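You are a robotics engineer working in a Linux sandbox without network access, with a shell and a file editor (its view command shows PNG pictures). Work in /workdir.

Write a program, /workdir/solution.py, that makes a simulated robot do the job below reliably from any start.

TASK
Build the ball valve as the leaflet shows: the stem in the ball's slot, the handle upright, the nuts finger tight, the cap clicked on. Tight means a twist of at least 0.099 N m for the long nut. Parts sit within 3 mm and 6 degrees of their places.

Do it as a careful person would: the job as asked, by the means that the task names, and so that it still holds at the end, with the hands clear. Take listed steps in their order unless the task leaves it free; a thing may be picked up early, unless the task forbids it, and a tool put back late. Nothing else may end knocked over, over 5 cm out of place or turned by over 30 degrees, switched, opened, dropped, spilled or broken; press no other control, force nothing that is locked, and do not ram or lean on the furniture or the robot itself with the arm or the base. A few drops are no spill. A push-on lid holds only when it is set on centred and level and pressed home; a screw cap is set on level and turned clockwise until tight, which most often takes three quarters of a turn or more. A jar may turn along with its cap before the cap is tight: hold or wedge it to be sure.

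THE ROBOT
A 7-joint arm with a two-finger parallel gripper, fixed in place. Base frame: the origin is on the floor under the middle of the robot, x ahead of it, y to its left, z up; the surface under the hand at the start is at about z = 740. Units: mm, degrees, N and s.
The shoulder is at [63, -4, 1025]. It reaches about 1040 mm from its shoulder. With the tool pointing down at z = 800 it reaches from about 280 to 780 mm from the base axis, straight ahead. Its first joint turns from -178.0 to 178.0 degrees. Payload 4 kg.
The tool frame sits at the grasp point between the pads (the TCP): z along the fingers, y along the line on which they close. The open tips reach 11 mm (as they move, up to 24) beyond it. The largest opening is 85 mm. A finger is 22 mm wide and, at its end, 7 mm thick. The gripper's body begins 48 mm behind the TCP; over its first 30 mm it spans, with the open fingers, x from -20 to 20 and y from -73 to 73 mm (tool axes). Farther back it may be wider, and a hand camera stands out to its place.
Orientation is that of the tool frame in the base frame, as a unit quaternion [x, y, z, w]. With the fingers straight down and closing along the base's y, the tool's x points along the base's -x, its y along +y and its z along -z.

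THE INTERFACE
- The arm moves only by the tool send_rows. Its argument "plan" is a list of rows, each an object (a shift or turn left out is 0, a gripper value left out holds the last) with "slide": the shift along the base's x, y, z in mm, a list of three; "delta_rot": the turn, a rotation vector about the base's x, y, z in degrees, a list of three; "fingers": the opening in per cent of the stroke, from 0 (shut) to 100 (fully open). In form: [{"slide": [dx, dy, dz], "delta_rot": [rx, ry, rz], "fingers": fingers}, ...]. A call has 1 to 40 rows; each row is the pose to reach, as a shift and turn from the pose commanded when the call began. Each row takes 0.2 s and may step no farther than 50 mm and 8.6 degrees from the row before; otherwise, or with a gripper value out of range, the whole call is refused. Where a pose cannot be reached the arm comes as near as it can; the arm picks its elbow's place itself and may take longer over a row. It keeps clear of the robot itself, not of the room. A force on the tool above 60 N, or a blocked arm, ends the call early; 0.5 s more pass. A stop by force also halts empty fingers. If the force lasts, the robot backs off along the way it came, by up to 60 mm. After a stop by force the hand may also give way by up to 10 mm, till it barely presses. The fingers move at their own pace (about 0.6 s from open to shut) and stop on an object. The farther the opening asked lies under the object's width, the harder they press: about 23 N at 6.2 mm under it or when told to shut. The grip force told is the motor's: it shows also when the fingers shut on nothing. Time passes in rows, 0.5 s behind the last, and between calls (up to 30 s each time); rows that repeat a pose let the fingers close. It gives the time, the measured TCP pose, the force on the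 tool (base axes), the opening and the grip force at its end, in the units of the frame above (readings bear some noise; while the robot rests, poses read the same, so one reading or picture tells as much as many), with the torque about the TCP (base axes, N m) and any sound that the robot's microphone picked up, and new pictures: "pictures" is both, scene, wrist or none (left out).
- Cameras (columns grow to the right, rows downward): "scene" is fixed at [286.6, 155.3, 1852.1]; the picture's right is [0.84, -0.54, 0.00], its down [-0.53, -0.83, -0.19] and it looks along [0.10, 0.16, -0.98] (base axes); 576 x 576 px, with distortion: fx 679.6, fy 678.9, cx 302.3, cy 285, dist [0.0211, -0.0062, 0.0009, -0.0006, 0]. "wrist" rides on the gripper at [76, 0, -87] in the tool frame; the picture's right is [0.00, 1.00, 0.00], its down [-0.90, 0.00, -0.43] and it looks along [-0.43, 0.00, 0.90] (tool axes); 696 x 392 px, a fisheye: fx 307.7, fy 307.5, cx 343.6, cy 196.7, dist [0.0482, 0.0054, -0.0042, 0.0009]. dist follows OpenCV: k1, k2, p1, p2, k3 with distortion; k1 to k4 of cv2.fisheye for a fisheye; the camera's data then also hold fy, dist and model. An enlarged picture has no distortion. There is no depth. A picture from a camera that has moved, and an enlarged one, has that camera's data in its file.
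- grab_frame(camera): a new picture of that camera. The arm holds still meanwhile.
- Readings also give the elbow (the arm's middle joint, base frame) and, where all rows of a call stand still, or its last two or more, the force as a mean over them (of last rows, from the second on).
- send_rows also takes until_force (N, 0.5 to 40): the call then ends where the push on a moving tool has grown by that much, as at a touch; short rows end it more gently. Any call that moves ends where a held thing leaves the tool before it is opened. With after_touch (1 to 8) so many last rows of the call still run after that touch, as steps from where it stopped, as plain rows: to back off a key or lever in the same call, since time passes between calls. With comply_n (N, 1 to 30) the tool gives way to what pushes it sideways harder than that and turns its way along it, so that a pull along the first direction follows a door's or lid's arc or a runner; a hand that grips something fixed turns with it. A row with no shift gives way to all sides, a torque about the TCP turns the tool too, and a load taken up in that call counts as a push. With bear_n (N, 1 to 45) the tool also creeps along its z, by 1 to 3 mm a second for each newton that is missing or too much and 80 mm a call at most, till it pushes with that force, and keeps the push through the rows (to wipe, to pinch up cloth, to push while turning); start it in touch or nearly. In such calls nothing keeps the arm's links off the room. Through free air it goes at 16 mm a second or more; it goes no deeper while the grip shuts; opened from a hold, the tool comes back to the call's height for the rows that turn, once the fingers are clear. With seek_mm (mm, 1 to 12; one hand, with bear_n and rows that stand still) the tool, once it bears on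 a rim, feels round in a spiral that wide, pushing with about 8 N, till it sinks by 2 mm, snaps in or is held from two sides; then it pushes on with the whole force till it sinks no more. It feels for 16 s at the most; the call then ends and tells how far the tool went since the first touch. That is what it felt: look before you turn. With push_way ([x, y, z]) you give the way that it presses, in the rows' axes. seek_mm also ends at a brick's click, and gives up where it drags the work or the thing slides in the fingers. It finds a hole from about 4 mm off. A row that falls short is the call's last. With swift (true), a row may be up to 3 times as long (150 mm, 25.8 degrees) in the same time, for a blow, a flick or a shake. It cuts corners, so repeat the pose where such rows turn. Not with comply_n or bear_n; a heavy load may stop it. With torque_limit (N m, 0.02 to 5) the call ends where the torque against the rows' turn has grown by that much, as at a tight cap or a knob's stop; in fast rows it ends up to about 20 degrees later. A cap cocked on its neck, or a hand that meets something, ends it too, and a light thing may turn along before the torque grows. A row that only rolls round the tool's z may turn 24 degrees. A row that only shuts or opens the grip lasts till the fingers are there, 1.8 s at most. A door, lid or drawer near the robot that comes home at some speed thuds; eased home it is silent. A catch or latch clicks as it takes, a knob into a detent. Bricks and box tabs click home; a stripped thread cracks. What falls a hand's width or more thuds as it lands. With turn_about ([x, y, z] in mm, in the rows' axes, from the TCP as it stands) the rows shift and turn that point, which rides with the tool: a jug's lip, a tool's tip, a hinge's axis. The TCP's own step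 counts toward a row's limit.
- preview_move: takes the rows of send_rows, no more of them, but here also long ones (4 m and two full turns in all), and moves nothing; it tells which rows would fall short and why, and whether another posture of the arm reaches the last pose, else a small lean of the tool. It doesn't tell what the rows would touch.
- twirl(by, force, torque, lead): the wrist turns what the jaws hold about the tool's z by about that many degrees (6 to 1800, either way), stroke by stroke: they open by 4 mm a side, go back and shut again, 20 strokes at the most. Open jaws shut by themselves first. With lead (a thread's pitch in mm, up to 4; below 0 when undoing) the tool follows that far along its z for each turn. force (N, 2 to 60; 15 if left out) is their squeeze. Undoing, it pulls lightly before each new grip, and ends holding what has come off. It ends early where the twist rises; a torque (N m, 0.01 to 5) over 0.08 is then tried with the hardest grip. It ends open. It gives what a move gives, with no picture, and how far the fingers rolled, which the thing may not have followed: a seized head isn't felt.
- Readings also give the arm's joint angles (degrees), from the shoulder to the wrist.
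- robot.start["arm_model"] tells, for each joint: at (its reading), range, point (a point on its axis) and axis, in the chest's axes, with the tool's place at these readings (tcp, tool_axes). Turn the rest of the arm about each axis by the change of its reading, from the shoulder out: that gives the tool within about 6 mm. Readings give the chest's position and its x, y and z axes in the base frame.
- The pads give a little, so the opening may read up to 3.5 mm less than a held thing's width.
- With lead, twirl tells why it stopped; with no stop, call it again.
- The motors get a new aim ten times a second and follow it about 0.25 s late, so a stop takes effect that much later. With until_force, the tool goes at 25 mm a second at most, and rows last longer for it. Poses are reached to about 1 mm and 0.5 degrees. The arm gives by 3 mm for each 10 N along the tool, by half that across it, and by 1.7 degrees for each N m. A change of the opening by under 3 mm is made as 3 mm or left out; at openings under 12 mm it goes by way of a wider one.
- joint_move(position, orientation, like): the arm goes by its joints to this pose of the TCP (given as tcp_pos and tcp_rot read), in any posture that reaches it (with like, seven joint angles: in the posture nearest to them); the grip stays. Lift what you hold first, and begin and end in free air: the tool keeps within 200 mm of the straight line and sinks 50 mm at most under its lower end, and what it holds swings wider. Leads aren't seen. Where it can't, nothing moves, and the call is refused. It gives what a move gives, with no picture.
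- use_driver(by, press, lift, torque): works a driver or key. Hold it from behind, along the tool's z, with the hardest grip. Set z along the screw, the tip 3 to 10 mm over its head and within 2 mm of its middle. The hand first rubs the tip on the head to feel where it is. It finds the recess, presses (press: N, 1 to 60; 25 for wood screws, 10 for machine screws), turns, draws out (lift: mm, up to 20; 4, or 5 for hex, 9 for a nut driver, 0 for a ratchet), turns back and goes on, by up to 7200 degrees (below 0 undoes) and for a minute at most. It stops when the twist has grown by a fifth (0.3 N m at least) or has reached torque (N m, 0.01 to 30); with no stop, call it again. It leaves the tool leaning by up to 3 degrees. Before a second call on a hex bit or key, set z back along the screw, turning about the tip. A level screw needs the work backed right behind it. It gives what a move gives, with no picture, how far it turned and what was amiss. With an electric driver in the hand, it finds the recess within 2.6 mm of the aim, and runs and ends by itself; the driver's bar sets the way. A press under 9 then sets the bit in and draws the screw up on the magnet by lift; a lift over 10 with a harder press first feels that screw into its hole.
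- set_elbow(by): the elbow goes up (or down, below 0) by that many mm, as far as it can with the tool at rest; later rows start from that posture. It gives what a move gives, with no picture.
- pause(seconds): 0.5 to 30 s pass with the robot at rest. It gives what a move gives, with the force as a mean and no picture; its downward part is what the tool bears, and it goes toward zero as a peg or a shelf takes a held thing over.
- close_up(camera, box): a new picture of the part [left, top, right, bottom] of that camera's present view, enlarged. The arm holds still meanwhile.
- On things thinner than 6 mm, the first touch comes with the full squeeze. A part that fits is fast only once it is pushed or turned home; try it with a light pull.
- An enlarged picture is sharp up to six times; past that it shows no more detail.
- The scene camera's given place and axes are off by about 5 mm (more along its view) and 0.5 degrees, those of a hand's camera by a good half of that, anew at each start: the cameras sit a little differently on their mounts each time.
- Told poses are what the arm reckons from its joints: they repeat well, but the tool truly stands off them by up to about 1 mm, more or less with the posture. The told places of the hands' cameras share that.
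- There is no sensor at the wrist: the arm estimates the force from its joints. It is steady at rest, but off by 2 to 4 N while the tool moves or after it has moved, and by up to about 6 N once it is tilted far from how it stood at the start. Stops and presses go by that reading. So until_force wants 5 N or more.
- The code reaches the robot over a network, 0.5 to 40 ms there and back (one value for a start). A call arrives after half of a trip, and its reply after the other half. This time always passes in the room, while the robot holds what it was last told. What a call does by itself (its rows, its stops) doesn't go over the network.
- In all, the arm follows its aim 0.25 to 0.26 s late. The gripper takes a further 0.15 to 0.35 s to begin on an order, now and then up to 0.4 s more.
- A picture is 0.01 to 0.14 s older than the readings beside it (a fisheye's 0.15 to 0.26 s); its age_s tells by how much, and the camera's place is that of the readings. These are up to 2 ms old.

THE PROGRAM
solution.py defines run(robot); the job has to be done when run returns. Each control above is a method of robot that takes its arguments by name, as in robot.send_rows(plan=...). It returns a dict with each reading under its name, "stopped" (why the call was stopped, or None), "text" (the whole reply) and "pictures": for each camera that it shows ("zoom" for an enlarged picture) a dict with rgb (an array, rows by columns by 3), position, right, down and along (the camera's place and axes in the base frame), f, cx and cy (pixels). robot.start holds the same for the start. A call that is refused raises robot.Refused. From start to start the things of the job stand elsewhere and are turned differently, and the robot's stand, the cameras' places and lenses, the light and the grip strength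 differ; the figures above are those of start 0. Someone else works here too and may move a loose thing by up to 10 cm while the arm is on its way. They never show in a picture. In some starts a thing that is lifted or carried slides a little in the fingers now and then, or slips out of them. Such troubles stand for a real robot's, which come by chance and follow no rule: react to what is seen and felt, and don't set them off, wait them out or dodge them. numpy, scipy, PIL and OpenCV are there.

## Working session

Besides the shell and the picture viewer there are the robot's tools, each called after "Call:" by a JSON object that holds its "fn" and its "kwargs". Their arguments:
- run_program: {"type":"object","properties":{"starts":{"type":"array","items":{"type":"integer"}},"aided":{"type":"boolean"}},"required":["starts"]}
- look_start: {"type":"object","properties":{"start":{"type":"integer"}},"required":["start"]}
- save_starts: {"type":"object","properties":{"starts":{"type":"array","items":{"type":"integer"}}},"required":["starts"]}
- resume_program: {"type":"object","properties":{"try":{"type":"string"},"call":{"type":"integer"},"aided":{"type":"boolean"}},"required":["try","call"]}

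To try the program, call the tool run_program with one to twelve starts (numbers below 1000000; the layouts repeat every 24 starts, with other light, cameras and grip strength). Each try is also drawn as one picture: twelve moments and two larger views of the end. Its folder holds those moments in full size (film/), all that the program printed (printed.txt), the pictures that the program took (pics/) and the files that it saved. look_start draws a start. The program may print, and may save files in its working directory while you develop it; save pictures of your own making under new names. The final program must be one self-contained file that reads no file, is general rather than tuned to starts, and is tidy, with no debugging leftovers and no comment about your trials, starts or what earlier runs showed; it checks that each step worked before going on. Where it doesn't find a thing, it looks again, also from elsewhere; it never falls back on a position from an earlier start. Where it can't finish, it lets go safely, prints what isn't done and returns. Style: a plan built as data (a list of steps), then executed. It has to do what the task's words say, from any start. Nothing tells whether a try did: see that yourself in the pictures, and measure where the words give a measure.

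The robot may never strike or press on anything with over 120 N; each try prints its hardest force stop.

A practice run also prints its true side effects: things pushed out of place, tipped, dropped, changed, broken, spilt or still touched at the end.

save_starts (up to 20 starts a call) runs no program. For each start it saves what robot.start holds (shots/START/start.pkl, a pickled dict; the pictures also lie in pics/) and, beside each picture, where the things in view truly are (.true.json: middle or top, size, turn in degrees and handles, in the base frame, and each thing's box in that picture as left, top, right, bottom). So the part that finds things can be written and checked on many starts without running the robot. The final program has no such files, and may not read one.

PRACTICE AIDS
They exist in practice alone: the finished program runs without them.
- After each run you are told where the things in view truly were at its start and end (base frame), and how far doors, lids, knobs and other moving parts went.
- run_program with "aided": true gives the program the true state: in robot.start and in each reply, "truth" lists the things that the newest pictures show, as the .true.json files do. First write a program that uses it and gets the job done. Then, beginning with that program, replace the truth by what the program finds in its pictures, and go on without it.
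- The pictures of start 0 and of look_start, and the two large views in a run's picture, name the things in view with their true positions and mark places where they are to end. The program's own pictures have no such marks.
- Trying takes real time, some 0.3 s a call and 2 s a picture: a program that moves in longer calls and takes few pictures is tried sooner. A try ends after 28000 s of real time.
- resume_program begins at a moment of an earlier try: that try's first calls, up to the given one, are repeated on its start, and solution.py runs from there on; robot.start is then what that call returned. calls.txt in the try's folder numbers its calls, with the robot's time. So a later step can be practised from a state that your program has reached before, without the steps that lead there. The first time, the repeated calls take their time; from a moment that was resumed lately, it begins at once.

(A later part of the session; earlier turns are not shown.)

```bash
cd /workdir; cat dev/src/h_job.py
```

```text
# ---------------------------------------------------------------- the job

PITCH = 1.25


class Place(NamedTuple):
    """Where a part goes, and how."""
    kind: str
    goal: np.ndarray                # its pose in the fixture's frame
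    stops: tuple                    # how far before the goal it is lined up with the thing named by `onto`
    short: float                    # how far before the goal it may be let go
    way: np.ndarray = DOWNWARD      # the way in
    onto: str = 'fixture'
    past: float = 2.5               # how far beyond the goal it is aimed
    lean: float = 12                # how far the hand may lean
    sink: float = None              # the fingertips' depth, if not the usual
    press: tuple = None             # the opening with which the fingers push on it afterwards, and how far its face is from its middle
    tight: bool = False             # it always needs that push
    rim: float = 0                  # the width of the rim on which it has to be centred
    fast: bool = False              # it cannot simply be pulled off again
    sure: float = 0.4               # the merit with which it has to be seen there

    def askew(self, T):
        """How far a part at T is from being the right side up."""
        return angle_between(KINDS[self.kind].upward(T, self.goal), UP)

    def suits(self, T):
        """Whether a part at T, in the fixture's frame, sits right."""
        if KINDS[self.kind].fold > 4:
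            return norm((T - self.goal)[:3, 3]) < 2.3 and angle_between(T[:3, 2], self.goal[:3, 2]) < 5
        return alike(T, self.goal, 2.3, 5)


class Job(Handler):
    def find(self, place):
        """The handiest of the loose parts that suit the place, measured."""
        kind, measured = KINDS[place.kind], []

        def awkward(thing):
            turned = place.askew(thing.pose) // 60
            doubt = 0.25 if turned > 1 and thing not in measured else 1
            flat = kind.thin and thing.place[2] < TABLE + 10
            in_the_way = kind.snags and (norm((thing.place - self.bench.deck)[:2]) < 70 or 15 < place.askew(thing.pose) < 165)
            return turned * doubt + flat / 2 - 4 * in_the_way + len(self.bench.trouble(thing.place)) / 3 + norm(thing.place - self.arm.shoulder) / 2000

        self.searches += 1
        for fresh in (False, True) if self.searches % 6 else (True,):
            if fresh:
                self.survey()
            while len(things := [thing for thing in self.bench.loose if thing.kind is kind]) >= (fresh or self.missing[kind.name]):
                thing = min(things, key=awkward)
                if thing in measured:
                    return thing
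                if self.locate(thing):
                    measured.append(thing)
        raise Setback(f'no {kind.name} was found')

    def fetch(self, place):
        """Take a part so that it can go to its place; it is set down and taken anew if need be. Returns its pose there."""
        for moves in range(4):
            thing = self.find(place)
            if len(self.bench.trouble(thing.place)) % 5 == 4:
                self.shove(thing)
                continue
            ready = thing.kind.model is not BALL or (place.askew(thing.pose) < 20 and self.find_slot(thing))
            plan = self.plan_fit(thing, place) if ready else None
            if plan:
                return self.take(thing, *plan)
            plan = (moves and place.askew(thing.pose) > 45 and self.plan_aside(thing, place, True)) or self.plan_aside(thing, place)
            if not plan:
                self.shove(thing)
                raise Setback(f'the {thing.kind.name} cannot be gripped where it lies')
            self.put_down(self.take(thing, *plan))
        raise Setback(f'the {place.kind} cannot be gripped as it has to be')

    def press(self, place, force):
        """Push a part home: down with the fingertips, at four points, or backward with the fingers' sides."""
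        arm, fixture, (opening, face) = self.arm, self.bench.fixture, place.press
        way, point = fixture[:3, :3] @ place.way, place.goal[:3, 3] - place.way * face
        upright = place.way is DOWNWARD
        for yaws in ((90, 270), (0, 180)) if upright else ((90,),):
            tips = point if upright else point - [0, 11, 6]
            T = min((fixture @ hand(yaw, 0, tips + UP * fingertip(opening)) for yaw in yaws), key=arm.effort)
            before = shift(*-way * (place.short + 8)) @ T
            self.travel(before, opening)
            arm.go(shift(*way * 3) @ T, step=2, until_force=6)
            arm.push(way, force)
            arm.go(before, step=10)

    def inspect(self, place):
        """Look at a place, from several sides if need be. Returns the part that is seen at or near it, or None."""
        kind, fixture = KINDS[place.kind], self.bench.fixture
        goal, upright, ahead = fixture @ place.goal, place.way is DOWNWARD, heading(fixture[:3, 1])
        starts = [shift(*fixture[:3, :3] @ place.way * -back) @ goal @ turn(z=yaw) for back in (0, 3, 6, 9)
                  for yaw in {'nut': (0, 15, 30, 45), 'cap': (0, 15, 30, 45), 'body': (0, 90, 180, 270)}.get(kind.name, (0,))]
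        spread = (0.05, 0.05, 3, 2, 2, 1) if upright else (0.5, 3, 0.4, 2.5, 2, 1)
        screens = [shape for shape in self.bench.screens() if shape[0] is not kind.model or not alike(shape[1], goal, 1, 1)]
        above = [(42, ahead if kind.model is BALL else None), (30, ahead + 35), (30, ahead - 35)]
        for slant, facing in above if upright else [(35, ahead + 90), (35, ahead - 90), (10, None)]:
            thing = Thing(kind, goal)
            view = self.peek(thing.place, kind.model.radius + 20, slant, facing, thing)
            thing.pose, agree = max((fit(kind.model, T, [view], spread, (2, 1, 0.5), screens, fixture) for T in starts), key=lambda f: f[1])
            if kind.model is BALL:
                thing.pose, contrast = slot_in(view, thing.pose)
                agree *= contrast > 0.4
            sunk = (thing.pose - goal)[:3, 3] @ fixture[:3, :3] @ place.way > 3
            if not sunk and agree * np.sqrt(1 if kind.paint == 'steel' else view.coat(kind, thing.pose, screens)[1]) > place.sure:
                return thing
        return None

    def screw(self, torque):
        """Turn the nut between the fingers until it takes this twist."""
        for _ in range(4):
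            self.arm.twirl(1800, torque, PITCH)
            if 'twist' in (self.arm.state['stopped'] or ''):
                return
        raise Setback('the nut does not get tight')

    def centre(self, place):
        """Close the fingers round a ring and the rim that it lies on, from two sides."""
        arm, width = self.arm, place.rim
        for yaws in ((90, 270), (0, 180)):
            T = min((self.bench.fixture @ hand(yaw, 0, place.goal[:3, 3] + UP * (fingertip(width) - 5)) for yaw in yaws), key=arm.effort)
            self.travel(shift(z=20) @ T, width + 14)
            arm.go(T, step=4, until_force=8)
            arm.grip(width - 2)
            arm.grip(width + 14)
            arm.move(UP * 20, step=10)

    def fit_in(self, place):
        """Fetch a part and leave it at its place."""
        goal = self.fetch(place)
        self.insert(place, goal)
        if place.kind == 'nut':
            self.screw(0.04)
        self.lost = self.let_go()

    def settle(self, place, thing):
        """Help a part on that has stopped short of its place."""
        if place.kind == 'nut':
            self.tighten(place, 0.06, thing.pose)
        if place.rim:
            self.centre(place)
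        if place.press:
            self.press(place, 48 if place.way is DOWNWARD else 25)

    def take_off(self, place, thing):
        """Take a part off the valve, and set it aside."""
        self.bench.measure(thing, [self.peek(thing.place, thing.kind.model.radius + 16, slant, but=thing) for slant in (0, 38)])
        plan = self.plan_fit(thing, place) or self.plan_aside(thing, place)
        if plan:
            self.bench.loose.append(thing)
            self.pick(thing, plan[0], self.bench.fixture[:3, :3] @ place.way * -place.stops[0])
            self.lost = None

    def landed(self, place):
        """The part that last left the fingers, if it has come down at the place and not beside it."""
        lost, goal = self.lost, apply(self.bench.fixture, place.goal[:3, 3])
        if not lost or norm((lost.place - goal)[:2]) > 60:
            return None
        if lost in self.bench.loose and self.locate(lost):
            if norm((lost.place - goal)[:2]) > 4 or lost.place[2] < goal[2] - 15:
                self.lost = None
                return None
            self.bench.loose.remove(lost)
            if not place.suits(inv(self.bench.fixture) @ lost.pose):
                self.settle(place, lost)
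        self.lost = self.inspect(place)
        return self.lost

    def confirm(self, place):
        """See that a part sits right, and help it on if it does not."""
        bench, goal = self.bench, self.bench.fixture @ place.goal
        for tries in (2, 1, 0):
            thing = self.inspect(place)
            if not thing:
                self.drop_at(KINDS[place.kind], goal)
                raise Setback(f'the {place.kind} is not at its place')
            if place.suits(inv(bench.fixture) @ thing.pose):
                break
            if not tries:
                if not place.fast:
                    self.take_off(place, thing)
                raise Setback(f'the {place.kind} does not sit right')
            self.settle(place, thing)
        self.lost, self.searches = None, 0
        bench.built.append(Thing(KINDS[place.kind], goal))
        self.missing[place.kind] -= 1

    def build(self, place):
        if not self.landed(place):
            self.fit_in(place)
        if place.rim:
            self.centre(place)
        if place.tight:
            self.press(place, 30)
        self.confirm(place)

    def click(self, cock):
        """With the stem right in, the handle stops the cap just before it can catch. So the cap is cocked until it jams on
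        the pin, draws the stem out a little, and is pushed home under a load from the side, which keeps the stem out."""
        arm, (side, way) = self.arm, self.bench.fixture[:3, :2].T
        arm.push(way, 9)
        home, pin = arm.aim, apply(arm.aim @ self.held.pose, [0, 0, -4])

        def cocked(share, out):
            clear = 8.5 * np.sin(np.radians(abs(cock) * share))
            return shift(*pin - way * (out + clear)) @ turn(z=cock * share) @ shift(*-pin) @ home

        if 'snap' in arm.heard:
            return
        course = [(0.25, 0), (0.5, 0), (0.75, 0), (1, 0), (1, 0), (1, 1.7), (1, 3.3), (1, 3.3), (0.66, 3.3), (0.33, 3.3), (0, 3.5)]
        arm.follow([cocked(*stage) for stage in course for _ in range(2)])
        arm.bear(side, 24, 30)
        if (arm.pose - home)[:3, 3] @ side > 12:
            arm.move(way * -14, step=5)
            raise Setback('the cap has come off the pin')
        for _ in range(14):
            if arm.follow([shift(*way * 1.3) @ arm.aim] * 2) or 'snap' in arm.heard or arm.force @ way < -15:
                break
        arm.go(shift(*way * ((arm.pose - home)[:3, 3] @ way)) @ home, step=8)
        self.check_hold()

    def click_on(self, place):
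        """Fetch the cap, and keep hold of it until it is heard to catch."""
        arm = self.arm
        thing = 'snap' not in arm.heard and self.landed(place)
        if 'snap' not in arm.heard:
            if thing:
                self.take_off(place, thing)
                raise Setback('the cap only hangs on the pin')
            self.insert(place, self.fetch(place))
            for cock in (15, -15, 18, -18, 20, -20):
                if 'snap' not in arm.heard:
                    self.click(cock)
            arm.push(self.bench.fixture[:3, 1], 12)
            self.lost = self.let_go()
            if 'snap' not in arm.heard:
                raise Setback('the cap did not click')
        self.confirm(place)

    def straighten(self, place, cap):
        """Close the fingers on the handle's upper wing, push the stem home by its cap, and see that the handle stands upright."""
        arm, width = self.arm, KINDS[place.kind].holds[0].width
        T = self.bench.fixture @ hand(90, 0, place.goal[:3, 3] + [0, -4, 14 + fingertip(width)])
        self.travel(shift(z=30) @ T, width + 18)
        if arm.touch(T, 8, 5) < 4:
            arm.pinch(width, True)
            arm.grip(width + 18)
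        arm.move(UP * 30, step=15)
        self.press(cap, 22)
        thing = self.inspect(place)
        if not (thing and place.suits(inv(self.bench.fixture) @ thing.pose)):
            raise Setback(f'the {place.kind} is not upright')

    def tighten(self, place, torque, nut=None):
        arm, (hold, *_) = self.arm, KINDS['nut'].holds
        goal = self.bench.fixture @ place.goal
        point = goal[:3, 3] + UP * (0 if nut is None else (nut - goal)[2, 3])
        T = min((pinching(point, heading(goal[:3, 0]) + yaw, 0, hold.sink, hold.width) for yaw in range(45, 360, 90)), key=arm.effort)
        self.travel(shift(z=16) @ T, 23)
        if arm.touch(T, 8, 4) > 3:
            raise Setback('the fingers do not go over the nut')
        self.screw(torque)
        arm.move(UP * 30, step=15)

    def withdraw(self):
        self.travel(self.arm.within(self.bench.fixture @ hand(90, 0, (0, -120, 330))), STROKE)

    def recover(self):
        """Put down whatever is held, as level as it can be."""
        if self.held:
            kind, carry = self.held.kind, self.held.pose
            tops = [(carry @ S)[:3, :3] @ rest[2, :3] for rest in kind.rests for S in kind.twins]
            level = min((tilt_for(up) for up in tops if abs(up[1]) < 0.2), key=abs, default=0)
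            grip, spots = self.grip._replace(carry=carry), self.bench.free_spots(self.arm.pose[:3, 3], self.arm.shoulder)
            pose = next((Q for fall in (0, 2, 4, 7, 11, 16, 25) for tilt in (np.clip(level, -50, 50), 0)
                         for Q in self.spare_poses(self.held, grip, tilt, ROOMS[1], spots, fall)), None)
            if pose is None:
                raise Setback(f'there is no place to put the {kind.name} down')
            self.put_down(pose)


NUTS = [Place('nut', shift(x, y, 110.7), (17,), 13.5, lean=2, past=-6, fast=True) for x, y in STUDS]
CROSSWISE = [NUTS[k] for k in (0, 3, 1, 2)]
WING = Place('handle', shift(0, -60.4, 62.1) @ FRONTWARD, (22, 11), 2, BACKWARD, 'stem', lean=56, press=(12, 4.1), sure=0.33)
TIP = Place('cap', shift(0, -71.9, 61.8) @ FRONTWARD, (13,), 2.5, BACKWARD, 'stem', lean=56, press=(0, 7.45), fast=True, sure=0.35)
PLAN = [
    ('find the fixture and the parts', Job.set_up),
    ('lower seal', Job.build, Place('seal', shift(z=39.2), (85, 14), 10.5, lean=2, press=(52, 1.35), tight=True)),
    ('lower seat, cup up', Job.build, Place('seat', shift(z=45.3), (80, 10), 2.5, press=(30, 5.45), sure=0.52)),
    ('ball, slot to the front', Job.build, Place('ball', shift(z=62.8), (75, 14), 2, sure=0.25)),
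    ('centre body', Job.build, Place('body', shift(z=62.8), (80, 40), 2.5, press=(52, 21.8), sure=0.35)),
    ('stem', Job.build, Place('stem', shift(0, -45.2, 62.8) @ FRONTWARD, (36,), 2.2, BACKWARD, 'body', 0.3, 56, press=(0, 28.1), sure=0.35)),
    ('upper seat, cup down', Job.build, Place('seat', shift(z=80) @ UPTURNED, (50, 15), 6, sink=-1, press=(26, 5.45), sure=0.45)),
    ('upper seal', Job.build, Place('seal', shift(z=86), (40, 8), 5.5, lean=2, rim=59.6)),
    ('upper end', Job.build, Place('end', shift(z=96.3), (45, 28), 5.5, press=(52, 0.4), tight=True, sure=0.33)),
    *[(f'washer {k + 1}', Job.build, Place('washer', shift(x, y, 97.7), (22,), 8, press=(10, 1), sure=0.52))
      for k, (x, y) in enumerate(STUDS)],
    *[(f'nut {k + 1}', Job.build, nut) for k, nut in enumerate(CROSSWISE)],
    *[(f'nut {k + 1} to {torque} N m', Job.tighten, nut, torque) for torque in (0.12, 0.16) for k, nut in enumerate(CROSSWISE)],
    ('gland ring', Job.build, Place('ring', shift(0, -51.1, 62.4) @ FRONTWARD, (33, 21), 2, BACKWARD, 'stem', lean=56, press=(14, 5.07))),
    ('handle', Job.build, WING),
    ('cap, clicked on', Job.click_on, TIP),
    ('handle upright', Job.straighten, WING, TIP),
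    ('take the hand away', Job.withdraw),
]
ATTEMPTS = 20


def attempt(job, title, action, *details):
    """Do one step, starting afresh after each setback. Returns whether it is done."""
    for _ in range(ATTEMPTS):
        try:
            job.recover()
            action(job, *details)
            return True
        except (Setback, job.robot.Refused, ArithmeticError, ValueError, cv2.error) as setback:
            print(f'{title}: {setback}')
    return False


def execute(job, plan):
    for done, step in enumerate(plan):
        if not attempt(job, *step):
            if job.bench:
                attempt(job, *plan[-1])
            print('Not done:', '; '.join(title for title, *_ in plan[done:]))
            return
    print('The valve is built.')


def run(robot):
    job = Job(robot)
    job.missing = Counter(details[0].kind for _, action, *details in PLAN if action in (Job.build, Job.click_on))
    execute(job, PLAN)
```

```bash
cd /workdir; cat dev/src/f_job.py dev/src/e_world.py
```

```text
# ---------------------------------------------------------------- getting about, and finding things

TABLE = 740.0
HEIGHTS = (20, 28, 42, 60, 95, 122, 135, 160, 200, 285)     # over the table, for the lowest point of the hand and its load
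TILTS = (0, 10, -10, 20, -20, 30, -30, 40, -40, 50, -50)
SURVEY = [(-100, -120), (-300, -120), (-280, 110), (0, 110), (280, 110), (300, -120), (100, -120)]


class Setback(Exception):
    """Something went wrong, and the step starts afresh."""


class Scout:
    """Moves the arm about the bench without touching anything, and finds out what lies where."""

    def __init__(self, robot):
        self.robot, self.arm = robot, Arm(robot)
        self.bench = None
        self.held, self.grip = None, None       # the part in the hand, with its pose in the tool frame; how it was taken
        self.missing = Counter()                # the parts that are not built in yet
        self.mirages = []                       # where a closer look did not bear out a part
        self.surveys = 0
        self.searches = 0                       # how often the next part has been sought
        self.handled = set()                    # the kinds that the fingers have touched
        self.lost = None                        # the part that last left the fingers
        self.barred = []                        # poses that the arm did not get to
        self.balked = None                      # the part that last met something early as it was put down

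    def free(self, T, opening, margin, but=None):
        return (self.arm.reaches(T) and not any(alike(T, U, 40, 12) for U in self.barred)
                and self.bench.clear(gripper(round(min(opening, STROKE))), T, margin, but))

    def route(self, goal, opening):
        """Poses that lead up, across and down to the goal, as low as is safe; a part is carried gently, and close to the ground."""
        arm, bench = self.arm, self.bench
        shapes = [(gripper(round(opening)), np.eye(4))] + ([self.held.shape] if self.held else [])
        heights = HEIGHTS if self.held else HEIGHTS[3 if norm((goal - arm.aim)[:2, 3]) > 120 else 1:]

        def raised(T, height):
            low = min(apply(T @ G, model.points)[:, 2].min() for model, G in shapes)
            return arm.within(shift(z=max(TABLE + height - low, 0)) @ T)

        def in_front(T):
            return shift(*bench.fixture[:3, 1] * min(-20 - apply(inv(bench.fixture), T[:3, 3])[1], 0)) @ T if bench else T

        def safe(S, T):
            return bench and all(bench.clear(model, shift(z=-8) @ U @ G, 10) for U in [S, *arm.between(S, T, 13)] for model, G in shapes)

        courses, A, B = [], raised(arm.aim, heights[0]), raised(goal, heights[0])
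        for C, D in ((A, B), (in_front(A), in_front(B))):
            across = [T for T in [*arm.between(A, C), *arm.between(C, D, 38, arm.swing(goal)), *arm.between(D, B)]
                      if not alike(T, A, 1, 1) and not alike(T, B, 1, 1)]
            course = [A, *[shift(z=-300 if self.held else 0) @ T for T in across], B]
            needs = [next((h for h in heights if safe(raised(S, h), raised(T, h))), heights[-1]) for S, T in zip(course, course[1:])]
            levels = np.maximum([needs[0], *needs], [*needs, needs[-1]]) if self.held else [max(needs)] * len(course)
            courses.append((sum(levels), list(map(raised, course, levels))))
            if max(needs) == heights[0]:
                break
        poses, course = [arm.aim], min(courses, key=lambda c: c[0])[1]
        for T in [*course, goal]:
            if not alike(T, poses[-1], 0.05, 0.05):
                poses += arm.between(poses[-1], T, 20 if self.held else 48) + [T] * (T is course[0] or T is course[-1])
        return poses[1:]

    def travel(self, goal, opening=None):
        arm = self.arm
        if arm.twisted and not self.held:
            arm.unwind()
        for attempt in range(3):
            why = arm.follow(self.route(goal, arm.opening if opening is None else opening) or [goal], opening)
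            self.check_hold()
            if why and 'force' in why:
                raise Setback('the hand met something on its way')
            arm.rest_elbow()
            if alike(arm.pose, goal, 3, 2) and arm.state['joint angles'][5] > 0:
                return
            if attempt:
                arm.unwind()
        self.barred.append(goal)
        raise Setback('the arm did not get there')

    def drop_at(self, kind, T):
        """Note that a part has come down somewhere under this pose."""
        self.lost = Thing(kind, placed(T, self.bench.ground(T[:3, 3]) + UP * kind.rests[0][2, 3]))
        self.bench.loose.append(self.lost)

    def check_hold(self):
        if self.held and not self.arm.holds(self.grip.hold):
            thing, self.held = self.held, None
            self.drop_at(thing.kind, self.arm.pose @ thing.pose)
            raise Setback(f'the {thing.kind.name} slipped out of the fingers')

    def peek(self, point, half, slant, facing=None, but=None):
        """A picture of what lies within `half` mm of the point: `slant` degrees off the vertical, toward `facing` if it can be."""
        arm, near, options = self.arm, max(195, 2.6 * half), []
        for yaw, tilt, back in product(range(0, 360, 30), (-55, -40, -25.5, -10, 0, 10, 20), (0, 60, 140)):
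            T = arm.within(arm.viewing(point, near + back, heading(self.bench.fixture[:3, 1]) + yaw, tilt))
            camera = T @ arm.camera
            sight = point - camera[:3, 3]
            askew = 0 if facing is None else abs(wrap(heading(sight) - facing))
            options.append((arm.effort(T) + abs(angle_between(sight, -UP) - slant) / 8 + abs(norm(sight) - near) / 100
                            + angle_between(sight, camera[:3, 2]) / 15 + askew / 12, T))
        marks = point + np.c_[np.r_[ROUND[0][::3] * 0.6, ROUND[0][::6] * 0.2] * half, np.zeros(18)]
        marks = apply(but.pose, but.kind.model.core[:40]) if but else marks
        best = np.inf, None
        for cost, T in sorted(options, key=lambda o: o[0]):
            if cost < best[0] and self.free(T, STROKE, 15):
                cost += 8 * screened(marks, (T @ arm.camera)[:3, 3], [(gripper(round(STROKE)), T), *self.bench.screens(but)]).mean()
                best = min(best, (cost, T), key=lambda o: o[0])
        if best[1] is None:
            raise Setback('there is no place to look from')
        self.travel(best[1], STROKE)
        return arm.look(point, half)

    def find_fixture(self):
        """The fixture's rough pose, with its y away from the robot; sought in the first pictures, then along an arc."""
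        arm = self.arm
        views = [View(picture) for picture in self.robot.start['pictures'].values()]
        for bearing in (None, 0, 50, -50, 100, -100):
            if bearing is not None:
                self.travel(arm.within(arm.viewing(apply(turn(z=bearing), [550, 0, TABLE]), 450, bearing + 180, -25.5)), STROKE)
                views = [View(self.robot.grab_frame(camera=name)['pictures'][name]) for name in ('wrist', 'scene')]
            found = [f for view in views for f in search(BASE, view, np.array([0, 0, TABLE]), 900, BASE.rests)]
            places = [T[:3, 3] for _, T in sorted(found, key=lambda f: -f[0]) if 300 < norm((T[:3, 3] - arm.shoulder)[:2]) < 800]
            for place in places[:2]:
                self.travel(arm.within(arm.viewing(place, 430, heading(arm.shoulder - place), -25.5)), STROKE)
                view = arm.look(place, 170)
                fits = [fit(FIXTURE, T, [view], (8, 8, 1, 0.1, 0.1, 5), (8, 5, 3, 1.5, 0.9))
                        for _, T in search(BASE, view, place, 110, BASE.rests)[:3]]
                T, agree = max(fits, key=lambda f: f[1], default=(None, 0))
                if agree > 0.4:
                    return T if T[:3, 1] @ (T[:3, 3] - arm.shoulder) > 0 else T @ turn(z=180)
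        raise Setback('the fixture was not found')

    def set_up(self):
        """Find the fixture, and learn from it how the hand's camera sits on its mount."""
        arm, self.bench = self.arm, None
        arm.mount, self.surveys = np.eye(4), 0
        fixture = self.find_fixture()
        self.bench, middle, views = Bench(fixture), apply(fixture, [0, 0, 50]), []
        for yaw, tilt in ((0, 0), (90, 0), (180, 0), (180, -25)):
            self.travel(arm.within(arm.viewing(middle, 240, heading(fixture[:3, 1]) + yaw, tilt)), STROKE)
            views.append(arm.look(middle, 85))
        arm.mount, self.bench.fixture, agree = calibrate(views, fixture)
        if agree < 0.4:
            raise Setback('the pictures of the fixture do not agree')
        self.survey()
        if len(self.bench.loose) < self.missing.total():
            self.survey()

    def seek(self, kind, areas, count=1, but=None):
        """The likeliest places of a kind in these areas, as (merit, pose). Once handled, it may lie in an odd pose."""
        def doubted(match):
            return match[0] / (1 + sum(k is kind and norm(match[1][:3, 3] - place) < 12 for k, place in self.mirages))

        def best():
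            ranked = sorted(found, key=doubted, reverse=True)
            return [(score, T) for k, (score, T) in enumerate(ranked) if all(norm((T - U)[:3, 3]) > 10 for _, U in ranked[:k])][:count]

        bench = self.bench
        ledges = [(view, np.r_[(middle if half < 55 else bench.deck)[:2], TABLE + z], min(half, 55)) for view, middle, half in areas
                  for z in LEDGES if kind.snags and half < 150 and norm((middle - bench.deck)[:2]) < half + 55]
        found = bench.spot(kind, areas, kind.rests if but or bench.built else kind.usual, count, but)
        for places, aloft in ((areas, False), (ledges, True)) if kind in self.handled else ():
            if sum(doubted(match) > kind.least + 0.1 for match in best()) < count:
                found += [(0.75 * score, T) for score, T in bench.spot(kind, places, kind.tumbles, count, but, aloft)]
        return best()

    def survey(self):
        """Look the whole table over for the missing parts, each time from other places."""
        arm, bench, views = self.arm, self.bench, []
        x0, y0, yaw = [(0, 0, 180), (60, 45, 150), (-60, -45, 210), (-60, 45, 180), (60, -45, 180)][self.surveys % 5]
        for x, y in SURVEY:
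            point = apply(bench.fixture, [x + x0, y + y0, 0])
            self.travel(arm.within(arm.viewing(point, 420, heading(bench.fixture[:3, 1]) + yaw, -25.5)), STROKE)
            views.append(arm.look(point, 195))
        if not self.surveys:
            bench.leaflet = find_leaflet(views, bench.fixture)
        self.surveys, bench.loose = self.surveys + 1, []
        areas = [(view, np.r_[view.eye[:2], TABLE + 3], 175) for view in views]
        on_top = [(self.peek(bench.deck, 90, 0), bench.deck, 54)] if self.handled else []
        for name, kind in KINDS.items():
            count = self.missing[name]
            found = self.seek(kind, areas + on_top * (kind in self.handled), count) if count else []
            bench.loose += [Thing(kind, T) for score, T in found if score > kind.least / 2]

    def locate(self, thing):
        """Measure a part at or near the place where it is believed to be. Returns whether it is there."""
        kind, bench = thing.kind, self.bench
        close = kind.model.radius + 16
        for half in (close, close + 115, close):
            top = self.peek(thing.place, half, 0, but=thing)
            found = self.seek(kind, [(top, bench.ground(thing.place), half - kind.model.radius + 5)], but=thing)
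            if found and found[0][0] > 0.7 * kind.least:
                believed, thing.pose = thing.pose, found[0][1]
                if half > close:
                    continue
                face = kind.upward(thing.pose, kind.rests[0])
                facing = heading(-face) if kind.thin and face[2] < 0.6 else None
                if bench.measure(thing, [top, self.peek(thing.place, close, 38, facing, thing)]) > kind.least:
                    return True
                thing.pose = believed
            if half > close:
                break
        self.mirages.append((kind, thing.place))
        bench.loose.remove(thing)
        return False

    def find_slot(self, ball):
        """Turn the ball's pose to where its slot is, which shows only from its own side. Returns whether it was seen."""
        facing = heading(ball.place - self.arm.shoulder)
        for turned in (0, 90, -90, 180, 45, -135):
            view = self.peek(ball.place, 35, 40, facing + turned, ball)
            ball.pose, contrast = slot_in(view, ball.pose)
            if contrast > 0.5:
                if abs(wrap(heading(ball.place - view.eye) - heading(ball.pose[:3, 1]))) > 35:
                    view = self.peek(ball.place, 35, 40, heading(ball.pose[:3, 1]), ball)
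                    ball.pose, contrast = slot_in(view, ball.pose)
                return contrast > 0.5
        return False


# ---------------------------------------------------------------- what lies where

WORKTOP = (-560, 560, -252, 360)     # the part of the table, in the fixture's frame, where parts are sought and put
LEVELS = (0.0, 6.0, 9.6, 14.0)       # the table, a tray's floor, the fixture's plate, a tray's ribs
LEDGES = (20, 38, 58, 82, 108)       # about where the lowest point of a part may be that has caught on the valve
DECKS = {'body': 85.5, 'end': 96.7}  # the valve's top, once this part is on


class Thing:
    def __init__(self, kind, pose):
        self.kind, self.pose = kind, pose

    @property
    def place(self):
        return self.pose[:3, 3]

    @property
    def top(self):
        return self.place[2] + (self.kind.model.points @ self.pose[2, :3]).max()

    @property
    def shape(self):
        return self.kind.model, self.pose


class Bench:
    """What is known of the table: the fixture with what is built on it, the furniture and the loose parts."""

    def __init__(self, fixture):
        self.fixture, self.leaflet = fixture, fixture @ shift(0, 130)
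        self.loose, self.built = [], []
        self.misses = []        # where a part could not be taken or put down, with the hand's orientation; and the hold

    def screens(self, but=None):
        """The shapes that may hide a part, each with its pose."""
        return [(FIXTURE, self.fixture), (SCREWS, self.fixture), (LEAFLET, self.leaflet),
                *[thing.shape for thing in self.built + self.loose if thing is not but]]

    def trouble(self, place):
        return [miss for miss in self.misses if norm(miss[0][:3, 3] - place) < 20]

    def clear(self, model, T, margin, but=None):
        """Whether a shape keeps this far from the sides of everything, and does not sink into any top."""
        if apply(inv(self.fixture) @ T, model.points)[:, 2].min() < -0.4:
            return False
        shapes, T = self.screens(but) + [(tray, self.fixture) for tray in TRAYS], shift(z=margin + 0.5) @ T
        return not any(touching(model, T, other, pose, margin) for other, pose in shapes)

    @property
    def deck(self):
        """The middle of the valve's top, as far as it is built."""
        return apply(self.fixture, [0, 0, max([40] + [DECKS.get(thing.kind.name, 0) for thing in self.built])])

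    def ground(self, point):
        """The point on the table, a tray's floor, the fixture's plate or the valve's top under this one."""
        x, y, z = apply(inv(self.fixture), point)
        if max(abs(x), abs(y)) < 42 and z > 36:
            return np.r_[point[:2], self.deck[2]]
        floors = [(FIXTURE, 9.6)] + [(tray, 6.0) for tray in TRAYS]
        return apply(self.fixture, [x, y, max([0] + [z for model, z in floors if model.contains(np.array([[x, y, 3.0]]))[0]])])

    def vacant(self, kind, T, but=None):
        """Whether a loose part could be there for all that is known."""
        x, y, z = apply(inv(self.fixture), T[:3, 3])
        points, aloft = apply(T, kind.model.core[:300]), z > 36 and np.hypot(x, y) > 3
        return (WORKTOP[0] < x < WORKTOP[1] and WORKTOP[2] < y < WORKTOP[3] and (abs(x) > 55 or abs(y) > 20 or aloft)
                and not any(thing.kind is kind and norm((thing.pose - T)[:2, 3]) < 6 for thing in self.loose if thing is not but)
                and all(model.contains(apply(inv(pose), points)).mean() < 0.06 + 0.2 * aloft for model, pose in self.screens(but)))

    def spot(self, kind, areas, rests, count=1, but=None, aloft=False):
        """Matches for a kind, as (merit, pose); each area is a view, a middle and a half width. Unless `aloft`, it lies on the ground."""
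        found = [(score, T, view, middle) for view, middle, half in areas for score, T in search(kind, view, middle, half, rests)]
        tried, tip = [], 10 if len(rests) > len(kind.rests) else 1
        for _, T, view, middle in sorted(found, key=lambda f: -f[0]):
            sight = view.eye - T[:3, 3]
            if not aloft:
                T = shift(*sight * (self.ground(np.r_[T[:2, 3], middle[2]])[2] - middle[2]) / sight[2]) @ T
            screens = self.screens(but)
            fresh = sum(norm(T[:3, 3] - U[:3, 3]) < 10 for _, U in tried) < 2 * len(rests)
            if fresh and self.vacant(kind, T, but) and view.coat(kind, T, screens)[0] > 0.4:
                T, agree = fit(kind.model, T, [view], (3, 3, 8 if aloft else 2, tip, tip, 8), (4, 2.5, 1.5, 0.9), screens)
                tried.append((merit(kind, T, [view], agree, screens), T))
                if len(tried) >= 2 * count * len(rests) + 2 * len(areas):
                    break
        return tried

    def measure(self, thing, views):
        """Fit a loose part to views from above and from the side: flat or leaning, either way round. Returns the merit."""
        kind, T, screens = thing.kind, thing.pose, self.screens(thing)
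        sight = views[0].eye - thing.place
        rises = (0, 4, 8, 14, -6, -12, -18) if kind.snags and thing.top > self.deck[2] + 5 else (0, 4, 8)
        starts = [shift(*sight * rise / sight[2]) @ T for rise in rises]
        if kind.model.radius < 15:
            starts += [placed(turn(*tip) @ T, starts[1][:3, 3]) for tip in ((24, 0), (-24, 0), (0, 24), (0, -24))]
        starts += [T @ other for other in kind.mixups] + [placed(turn(*unit(sight) * 180) @ T, thing.place)] * kind.snags * kind.thin
        tried = [fit(kind.model, U, views, (3, 3, 3, 8, 8, 8), (3, 1.6, 0.9, 0.5), screens) for U in starts]
        T, agree = max(tried, key=lambda f: f[1])
        thing.pose = T
        for rest in kind.rests:
            axis = kind.upward(T, rest)
            height = apply(inv(self.fixture), T[:3, 3])[2] - rest[2, 3]
            level = min(LEVELS, key=lambda z: abs(z - height))
            if angle_between(axis, UP) < 5:
                U = placed(turn(*unit(cross(axis, UP)) * angle_between(axis, UP)) @ T, T[:3, 3])
                U = shift(z=level - height) @ U if height < 0 or abs(level - height) < 1.3 else U
                thing.pose, agree = fit(kind.model, U, views, (1, 1, 0.01, 0.01, 0.01, 3), (0.9, 0.5), screens)
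        return merit(kind, thing.pose, views, agree, screens)

    def free_spots(self, near, shoulder):
        """Places on the bare table for a part to be put on, the handiest first."""
        grid = apply(self.fixture, [(x, y, 0) for x in range(-425, 426, 25) for y in range(-200, 126, 25)])
        shapes = self.screens() + [(tray, self.fixture) for tray in TRAYS]
        clutter = np.concatenate([apply(pose, model.points[::7]) for model, pose in shapes])
        room = cKDTree(clutter[:, :2]).query(grid[:, :2])[0]
        out = norm((grid - shoulder)[:, :2])
        cost = np.maximum(70 - room, 0) / 10 + np.maximum(abs(out - 500) - 90, 0) / 30 + (norm(grid - near) + norm(grid - self.fixture[:3, 3])) / 300
        return [grid[k] for k in np.argsort(cost) if room[k] > 25 and not self.trouble(grid[k])
                and abs(self.ground(grid[k])[2] - grid[k, 2]) < 1][:24:4]

    def perches(self, washer):
        """Places on the ribs of the washers' tray, the handiest first."""
        def cost(spot):
            room = min([norm(spot - thing.place) for thing in self.loose if thing is not washer] + [45])
            return norm(spot - washer.place) - 12 * room

        return sorted(apply(self.fixture, [(x, y, LEVELS[-1]) for x in WASHER_RIBS for y in (55, 65, 75)]), key=cost)
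```

```bash
cd /workdir; cat dev/src/a_geom.py dev/src/b_models.py
```

```text
from collections import Counter, namedtuple
from functools import cached_property, lru_cache
from itertools import product
from typing import NamedTuple

import cv2
import numpy as np
from scipy.optimize import least_squares
from scipy.spatial import cKDTree
from scipy.spatial.transform import Rotation

# ---------------------------------------------------------------- poses (4 x 4, mm, degrees)


def shift(x=0.0, y=0.0, z=0.0):
    T = np.eye(4)
    T[:3, 3] = x, y, z
    return T


def turn(x=0.0, y=0.0, z=0.0):
    """The pose that turns by this rotation vector."""
    T = np.eye(4)
    T[:3, :3] = cv2.Rodrigues(np.radians([float(x), y, z]))[0]
    return T


def inv(T):
    return np.linalg.inv(T)


def apply(T, points):
    return np.asarray(points, float) @ T[:3, :3].T + T[:3, 3]


def rotvec(T):
    return np.degrees(cv2.Rodrigues(T[:3, :3])[0][:, 0])


def placed(T, position):
    """The same orientation at another position."""
    T = T.copy()
    T[:3, 3] = position
    return T


def norm(v):
    return np.sqrt(np.square(v).sum(-1))


def cross(a, b):
    return np.array([a[1] * b[2] - a[2] * b[1], a[2] * b[0] - a[0] * b[2], a[0] * b[1] - a[1] * b[0]])


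def unit(v):
    return v / (norm(v)[..., None] + 1e-12)


def wrap(angle, period=360.0):
    return (angle + period / 2) % period - period / 2


def heading(v):
    return np.degrees(np.arctan2(v[1], v[0]))


def angle_between(a, b):
    return np.degrees(np.arctan2(norm(cross(a, b)), np.dot(a, b)))


def alike(A, B, mm, degrees):
    return norm((A - B)[:3, 3]) < mm and norm(rotvec(A @ inv(B))) < degrees


# ---------------------------------------------------------------- shapes


def outline(sides, half_x, half_y=None, corner=None):
    """A convex outline as its sides' directions and distances; a rounded rectangle with `corner`."""
    a = np.arange(sides) * 2 * np.pi / sides
    normals = np.stack([np.cos(a), np.sin(a)], 1)
    if half_y is None:
        return normals, np.full(sides, float(half_x))
    corner = corner or 0.0
    return normals, np.abs(normals) @ [half_x - corner, half_y - corner] + corner


ROUND = outline(36, 0)
SIGHT = np.r_[0.8, 1.5, 2.5, 4:70:3, 70:130:6, 130:500:20]     # where a line of sight is probed


class Solid:
    """An outline swept along z and grown by the profile's (z, offset) pairs; a hole takes stuff away."""

    def __init__(self, shape, profile, at=None, hole=False):
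        self.normals, self.reach = shape
        self.profile = np.array(profile, float)
        self.at = np.eye(4) if at is None else at
        self.back = inv(self.at)
        self.hole = hole

    def contains(self, points, grow):
        p = apply(self.back, points)
        z, offset = self.profile.T
        beyond, grow = (1, -grow) if self.hole else (grow, grow)
        inside = (p[:, 2] > z[0] - beyond) & (p[:, 2] < z[-1] + beyond)
        p = p[inside]
        out = np.hypot(p[:, 0], p[:, 1]) if self.normals is ROUND[0] else (self.normals @ p[:, :2].T - self.reach[:, None]).max(0)
        inside[inside] = out < np.interp(p[:, 2], z, offset) + grow
        return inside

    def edges(self, spacing):
        """Points on the facets' edges, each with its direction and the normals of its two faces."""
        n, after = self.normals, np.roll(self.normals, -1, 0)
        z, offset = self.profile.T
        corner = np.linalg.inv(np.stack([n, after], 1))
        reach = np.stack([self.reach, np.roll(self.reach, -1)], 1)
        xy = np.einsum('kab,ikb->ika', corner, reach + offset[:, None, None])
        v = np.dstack([xy, np.broadcast_to(z[:, None], xy.shape[:2])])
        side = np.dstack([np.diff(z)[:, None, None] * n, np.repeat(-np.diff(offset)[:, None], len(n), 1)])
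        side = unit(side) * (-1 if self.hole else 1)
        cap = np.tile([0.0, 0.0, 1.0], (1, len(n), 1))
        faces = np.concatenate([-cap, side, cap])
        rings = np.roll(v, 1, 1), v, faces[:-1], faces[1:]
        ribs = v[:-1], v[1:], side, np.roll(side, -1, 1)
        a, b, n1, n2 = (np.concatenate([r.reshape(-1, 3), m.reshape(-1, 3)]) for r, m in zip(rings, ribs))
        count = np.maximum(np.round(norm(b - a) / spacing), norm(b - a) > 0.2 * spacing).astype(int)
        k = np.repeat(np.arange(len(a)), count)
        share = (np.arange(len(k)) - np.repeat(np.cumsum(count) - count, count) + 0.5) / count[k]
        R = self.at[:3, :3].T
        return apply(self.at, a[k] + (b - a)[k] * share[:, None]), unit(b - a)[k] @ R, n1[k] @ R, n2[k] @ R


def slab(shape, z0, z1, grow=0.0, bevel=0.0, at=None, hole=False):
    """A straight solid whose two rims are bevelled."""
    rim = grow + (bevel if hole else -bevel)
    profile = [(z0, rim), (z0 + bevel, grow), (z1 - bevel, grow), (z1, rim)] if bevel else [(z0, grow), (z1, grow)]
    return Solid(shape, profile, at, hole)


def box(x0, x1, y0, y1, z0, z1, bevel=0.0, hole=False):
    return slab(outline(4, (x1 - x0) / 2, (y1 - y0) / 2), z0, z1, 0, bevel, shift((x0 + x1) / 2, (y0 + y1) / 2), hole)


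class Model:
    """A thing's shape, with the edges that a camera may see of it."""

    def __init__(self, solids, spacing=1.0):
        self.solids = solids
        parts = [s.edges(spacing) for s in solids]
        stuff = np.concatenate([p[0] for p, s in zip(parts, solids) if not s.hole])
        self.low, self.high = stuff.min(0) - 0.5, stuff.max(0) + 0.5
        keep = np.concatenate([~self.contains(p[0], -0.25) & self.contains(p[0], 0.25) for p in parts])
        self.points, self.tangents, self.n1, self.n2 = (np.concatenate(c)[keep] for c in zip(*parts))
        self.crease = (self.n1 * self.n2).sum(1) < 0.88
        self.middle = (self.low + self.high) / 2
        self.radius = norm(self.points - self.middle).max()

    @cached_property
    def core(self):
        """Points spread through the thing's stuff."""
        points = np.random.default_rng(0).uniform(self.low, self.high, (20000, 3))
        return points[self.contains(points, -0.3)][:1500]

    def contains(self, points, grow=0.0):
        near = ((points > self.low - grow) & (points < self.high + grow)).all(-1)
        points = points[near]
        inside = np.zeros(len(points), bool)
        for s in self.solids if len(points) else ():
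            inside = inside & ~s.contains(points, grow) if s.hole else inside | s.contains(points, grow)
        near[near] = inside
        return near

    def blocks(self, points, eye, grow):
        """Which of these points the thing hides from the eye; both are in the thing's frame."""
        sight = unit(eye - points)
        along = ((self.middle - points) * sight).sum(1)
        near = np.flatnonzero(norm(points - self.middle + sight * np.maximum(along, 0)[:, None]) < self.radius + 1)
        steps = SIGHT[SIGHT < min(along.max(initial=0) + self.radius, norm(eye - points).min(initial=1e3) - 15)]
        hidden = np.zeros(len(points), bool)
        if len(near):
            hidden[near] = self.contains(points[near, None] + sight[near, None] * steps[:, None], grow).any(1)
        return hidden

    def visible(self, T, eye, screens=()):
        """Indices and weights of the edge points that the eye sees."""
        own = apply(inv(T), eye)
        a, b = (((own - self.points) * n).sum(1) > 0 for n in (self.n1, self.n2))
        k = np.flatnonzero((a != b) | (a & b & self.crease))
        k = k[~self.blocks(self.points[k], own, -0.2)]
        k = k[~screened(apply(T, self.points[k]), eye, screens)]
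        return k, np.where(a[k] != b[k], 1.0, 0.5)


def touching(model, T, other, pose, margin):
    """Whether two shapes come within the margin of each other."""
    if norm(apply(T, model.middle) - apply(pose, other.middle)) > model.radius + other.radius + margin:
        return False
    relative = inv(pose) @ T
    return other.contains(apply(relative, model.points), margin).any() or model.contains(apply(inv(relative), other.points), margin).any()


def screened(points, eye, screens):
    """Which points lie behind one of the screens, each a model and its pose."""
    hidden = np.zeros(len(points), bool)
    for model, pose in screens:
        hidden[~hidden] = model.blocks(apply(inv(pose), points[~hidden]), apply(inv(pose), eye), 0.3)
    return hidden


# ---------------------------------------------------------------- the things (z along each part's axis)

STUDS = [(-29.0, 29.0), (29.0, 29.0), (-29.0, -29.0), (29.0, -29.0)]
FRONTWARD = turn(x=90)     # lays a part's z toward the front of the fixture, and its y upright
FIXTURE = Model([
    slab(outline(16, 76, 58, 6.4), 0, 9.6, 0, 0.6),
    slab(outline(16, 40, 40, 12), 28.9, 37.8, 0, 0.8),
    *[Solid(ROUND, [(37, 3.74), (92, 3.74), (92.2, 3.95), (108.7, 3.95), (111, 2.95)], shift(x, y)) for x, y in STUDS],
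    *[slab(ROUND, 9, 10.5, 7.24, at=shift(x, y)) for x in (-65.1, 65.1) for y in (-47.1, 47.1)],
    *[box(x - 18, x + 18, -16, 16, 9, 28.1) for x in (-34, 34)],
    Solid(ROUND, [(37, 24.6), (42.9, 24.6), (43.9, 23.6)]),
    Solid(ROUND, [(20, 12.33), (39.84, 12.33), (39.85, 21.25), (42.9, 21.25), (43.9, 22.25)], hole=True),
], 2.0)
SCREWS = Model([*[slab(ROUND, 9, 15, 5.8, at=shift(x, y)) for x in (-65.1, 65.1) for y in (-47.1, 47.1)],
                *[slab(ROUND, z0, z1, r, at=shift(z=19) @ turn(y=a)) for a in (90, -90) for z0, z1, r in ((52, 65, 4.2), (64.5, 70.3, 7.4))]], 2.0)
SEAL = Model([slab(ROUND, -1.35, 1.35, 29.45), slab(ROUND, -1.35, 1.35, 24.93, hole=True)], 2.0)
SEAT = Model([slab(ROUND, -5.45, 5.45, 20.9, 0.5),
              Solid(ROUND, [(-5.45, 12.35), (1.5, 12.35), (1.51, 13.5), (5.45, 17.9)], hole=True)], 1.5)
SEAT.crease &= abs(norm(SEAT.points[:, :2]) - 15.7) > 3     # the white cup's own edges hardly show
LATITUDES = np.linspace(-1, 1, 13) * np.arcsin(15.8 / 20.7)
BALL = Model([Solid(ROUND, 20.7 * np.stack([np.sin(LATITUDES), np.cos(LATITUDES)], 1)),
              slab(ROUND, -15.8, 15.8, 12.4, hole=True), box(-4, 4, -25, -16.6, -16, 16, hole=True)], 1.5)
BODY = Model([
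    slab(ROUND, -21.8, 21.8, 29.8),
    *[slab(ROUND, 14, 23.8, 8.2, 0.5, shift(x, y)) for x, y in STUDS],
    *[slab(outline(4, 5.6, 8.2), 14, 23.8, 0, 0.5, turn(z=45 + 90 * k) @ shift(35.4)) for k in range(4)],
    slab(ROUND, 20, 46, 12.45, 0.7, FRONTWARD),
    slab(ROUND, -21.8, 21.8, 24.9, 1, hole=True),
    slab(ROUND, 20, 46, 6.4, 0.8, FRONTWARD, hole=True),
    *[slab(ROUND, 14, 23.8, 4.55, 0.5, shift(x, y), hole=True) for x, y in STUDS],
], 1.5)
END = Model([
    slab(ROUND, -14.7, -8, 24.6), slab(outline(16, 40, 40, 12), -8.5, 0.4, 0, 0.8), slab(ROUND, -1, 14.7, 18.9, 0.8),
    slab(ROUND, -14.7, 14.7, 13.85, 0.6, hole=True),
    *[slab(ROUND, -8.5, 0.4, 4.4, 0.5, shift(x, y), hole=True) for x, y in STUDS],
], 1.5)
STEM = Model([
    Solid(outline(4, 3.4, 4.65), [(-28.1, -1.2), (-26.6, 0), (-22.3, 0)]),
    Solid(ROUND, [(-22.3, 5.3), (-21.6, 6.02), (11.2, 6.02)]),
    Solid(outline(4, 4.28), [(11.2, 0), (18.35, 0), (19.65, -1)]),
    Solid(ROUND, [(19.65, 2.9), (27.3, 2.9), (28.1, 2.1)]),
], 0.7)
RING = Model([slab(ROUND, -5.07, 5.07, 11, 0.5), slab(ROUND, -5.07, 5.07, 6.37, 0.8, hole=True)], 0.8)
HANDLE = Model([slab(outline(8, 9.2, 34.65, 1.5), -4.1, 4.1, 0, 0.8), slab(outline(4, 4.54), -4.1, 4.1, 0, 1, hole=True)])
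CAP = Model([Solid(outline(6, 8), [(-7.45, -0.6), (-6.85, 0), (1.15, 0), (1.85, -0.7), (2.55, 0), (6.65, 0), (7.45, -0.8)], turn(z=30)),
             Solid(ROUND, [(-7.45, 4.05), (-6.65, 3.25), (1.5, 3.25)], hole=True)], 0.7)
WASHER = Model([slab(ROUND, -1, 1, 8.85), slab(ROUND, -1, 1, 4.35, 0.3, hole=True)], 0.7)
NUT = Model([slab(outline(6, 6.5), -12, 12, 0, 0.7, turn(z=30)), slab(ROUND, -12, 12, 4.4, 0.9, hole=True)], 0.7)
WASHER_RIBS = (160, 210, 260, 310)
TRAYS = [Model([slab(outline(16, a, b, 5), 0, 6, at=shift(x, y)), *[box(u - c, u + c, v - d, v + d, 5, top) for u, v, c, d, top in ribs]], 3.0)
         for x, y, a, b, ribs in [      # in the fixture's frame: middle, half sizes, and the same with the top for each rib
             (-215, 60, 77.5, 37.5, [(u, 60, 2.8, 34, 14) for u in (-269, -241, -189, -161)]),
             (235, 40, 105, 52, [(u, 64.5, 4, 18.5, 14) for u in WASHER_RIBS]),
             (235, -100, 105, 42, [(148.5, -100, 1.5, 14, 9), (165.5, -100, 1.5, 14, 9), (198.3, -100, 1.5, 8, 9),
                                   (219.7, -100, 1.5, 8, 9), (261, -100, 13, 8.7, 29)])]]
LEAFLET = Model([slab((unit(np.array([(265.0, 53.0), (-265.0, 140.0), (0.0, -1.0)])), np.array([189.3, 0.0, 0.0])),
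                      -210, 210, at=turn(z=90) @ turn(x=90))], 10.0)      # from the middle of its foot


# A way to pinch a part: along the x of `frame`, where it is `width` wide, with the fingertips `sink` under that frame.
# The fingers aim deeper by `dip`, so that they bear on the ground; a `shaky` hold is only good for a short way.
# A `slant` hold takes a leaning ring by its wall, at that angle to the ring's plane.
Hold = namedtuple('Hold', 'frame width sink cost dip shaky slant', defaults=[0.0, 0.7, False, 0])


def lying(tip, side):
    """The turn that lays a part over by `tip` degrees, with its side at this heading on top."""
    return turn(y=-tip) @ turn(z=-side)


class Kind:
    """A sort of part. `lies` are the ways it may rest, the first `usual` of them as it is laid out; `fold` turns about its
    axis look alike, and so do its ends if it is `two_way`; `mixups` are poses that a first look may not tell from the
    true one; `least` is the merit that a close look must reach; a `thin` part jumps out of a hard grip; let go within
    `rights` degrees of level, it settles by itself; one that `snags` may stay hanging on the studs when it falls."""

    def __init__(self, name, model, paint, lies, holds=(), fold=1, two_way=False, usual=1, mixups=(), least=0.4, thin=False,
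                 rights=7, snags=False):
        self.name, self.model, self.paint, self.holds, self.snags = name, model, paint, holds, snags
        self.fold, self.mixups, self.least, self.thin, self.rights = fold, mixups, least, thin, rights
        self.twins = [turn(z=360 * k / fold) @ turn(y=flip) for flip in (0, 180)[:1 + two_way] for k in range(fold)]
        self.looks = [S @ turn(z=a) for S in self.twins for a in range(0, 360, 10)] if model is BALL else self.twins
        self.rests = [self.grounded(R) for R in lies]
        self.usual = self.rests[:usual]

    def grounded(self, R):
        return shift(z=-apply(R, self.model.points)[:, 2].min()) @ R

    @cached_property
    def tumbles(self):
        """All ways in which it may come to lie or lean after a fall."""
        found = list(self.rests)
        highest = max(rest[2, 3] for rest in found) + (30 if self.thin else 21)
        for R in (self.grounded(lying(tip, side)) for tip in np.arange(0, 181, 22.5) for side in range(0, 360, 10)):
            if R[2, 3] < highest and max((R @ S)[2, :3] @ other[2, :3] for other in found for S in self.looks) < np.cos(np.radians(20)):
                found.append(R)
        return found

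    def yaws(self, rest):
        """The headings that tell apart the ways to lie in this rest."""
        alike = [rotvec(rest @ S @ inv(rest)) for S in self.looks]
        return np.arange(0, min([360] + [abs(r[2]) for r in alike if norm(r[:2]) < 1 < abs(r[2])]) - 1, 10)

    def nearest(self, T, goal):
        """Of the poses that look like T, the one that is turned least from the goal."""
        return max((T @ S for S in self.twins), key=lambda U: (U[:3, :3] * goal[:3, :3]).sum())

    def upward(self, T, rest):
        """Where the side of a part at T points that is on top in this rest."""
        return max(((T @ S)[:3, :3] @ rest[2, :3] for S in self.twins), key=lambda axis: axis[2])


UPRIGHT, UPTURNED = np.eye(4), turn(x=180)
ANY = 36
BASE = Kind('fixture', FIXTURE, 'blue', [UPRIGHT], fold=2)
KINDS = {kind.name: kind for kind in [      # in the order of the search: what is found hides what only looks like a later kind
    Kind('body', BODY, 'steel', [UPRIGHT, UPTURNED, *[lying(78.3, side) for side in (0, 180, 270)]],
         [Hold(shift(), 59.6, 2), Hold(shift(z=14), 59.6, 6, 2), Hold(shift(0, -8.1, 8) @ turn(z=90), 75.8, 6, 3),
          Hold(shift(0, -8.1) @ turn(z=90), 75.8, 6, 3), *[Hold(shift(z=-8) @ turn(z=a), 59.6, 4, 3) for a in range(-45, 46, 15)]],
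         mixups=[turn(z=a) for a in (90, 180, 270)], least=0.35, rights=35, snags=True),
    Kind('end', END, 'steel', [UPRIGHT, UPTURNED, FRONTWARD],
         [Hold(shift(z=7.5) @ turn(z=a), 37.8, 5.2, a / 30) for a in (0, 15, 75)] + [Hold(shift(z=-4), 80, 8, 4)], 4,
         rights=55, snags=True),
    Kind('seat', SEAT, 'steel', [UPRIGHT, UPTURNED, FRONTWARD], [Hold(shift(), 41.8, 0), Hold(shift(), 41.8, 5, 3)], ANY,
         usual=2, mixups=[UPTURNED], rights=55, snags=True),
    Kind('seal', SEAL, 'teal', [UPRIGHT], [Hold(shift(25.9), 7, 1.35, 0, 3), Hold(shift(25.9), 7, 7, 1)]
         + [Hold(shift(26.5) @ turn(y=a), 5.5, sink, 7 - sink, slant=abs(a)) for a in (-30, -15, *range(15, 91, 15)) for sink in (5, 2)],
         ANY, True, thin=True, rights=91, snags=True),
    Kind('ball', BALL, 'steel', [UPRIGHT], [Hold(turn(z=a), 41.4, 6, abs(a) / 30) for a in range(-75, 91, 15)],
         two_way=True, least=0.17, rights=22),
    Kind('stem', STEM, 'steel', [FRONTWARD], [Hold(shift(z=15) @ turn(z=a), 12, 2.5, 0, 2) for a in range(-80, 91, 10)]
         + [Hold(turn(y=90), 56.2, 4, 2)], 2, mixups=[turn(z=a) for a in range(30, 180, 30)]),
    Kind('handle', HANDLE, 'red', [FRONTWARD, UPRIGHT, turn(y=90)],
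         [Hold(shift(z=7.5), 18.4, 3.7), Hold(shift(), 18.4, 3.7, 1), Hold(turn(z=90), 69.3, 6, 2)], 2, True),
    Kind('ring', RING, 'brass', [FRONTWARD, UPRIGHT], [Hold(shift(z=7), 22, 7.5), Hold(shift(), 22, 4.6, 1)], ANY, True),
    Kind('washer', WASHER, 'steel', [UPRIGHT],
         [Hold(shift(y=y), 17.4, sink, y / 4 + 3 - sink / 2) for y in (0, 4) for sink in (5, 3.5)]
         + [Hold(shift(y=y), 17.4, 1.1, y / 4, 3.5, True) for y in (0, 4, 7)], ANY, True, thin=True, rights=60),
    Kind('nut', NUT, 'steel', [FRONTWARD, UPRIGHT],
         [Hold(turn(z=90), 13, -2), Hold(shift(z=5), 15, 5.5, 1), Hold(turn(y=90), 24, 4, 3), Hold(turn(y=90), 24, -2.2, 5),
          Hold(shift(7) @ turn(y=90), 24, 4, 4)], 6, True),
    Kind('cap', CAP, 'black', [FRONTWARD, UPRIGHT, UPTURNED],
         [Hold(shift(z=5), 18.5, 6), Hold(turn(z=90), 16, 5, 1), Hold(turn(y=90), 14.9, 5, 3)], 6, mixups=[UPTURNED], least=0.3),
]}
```

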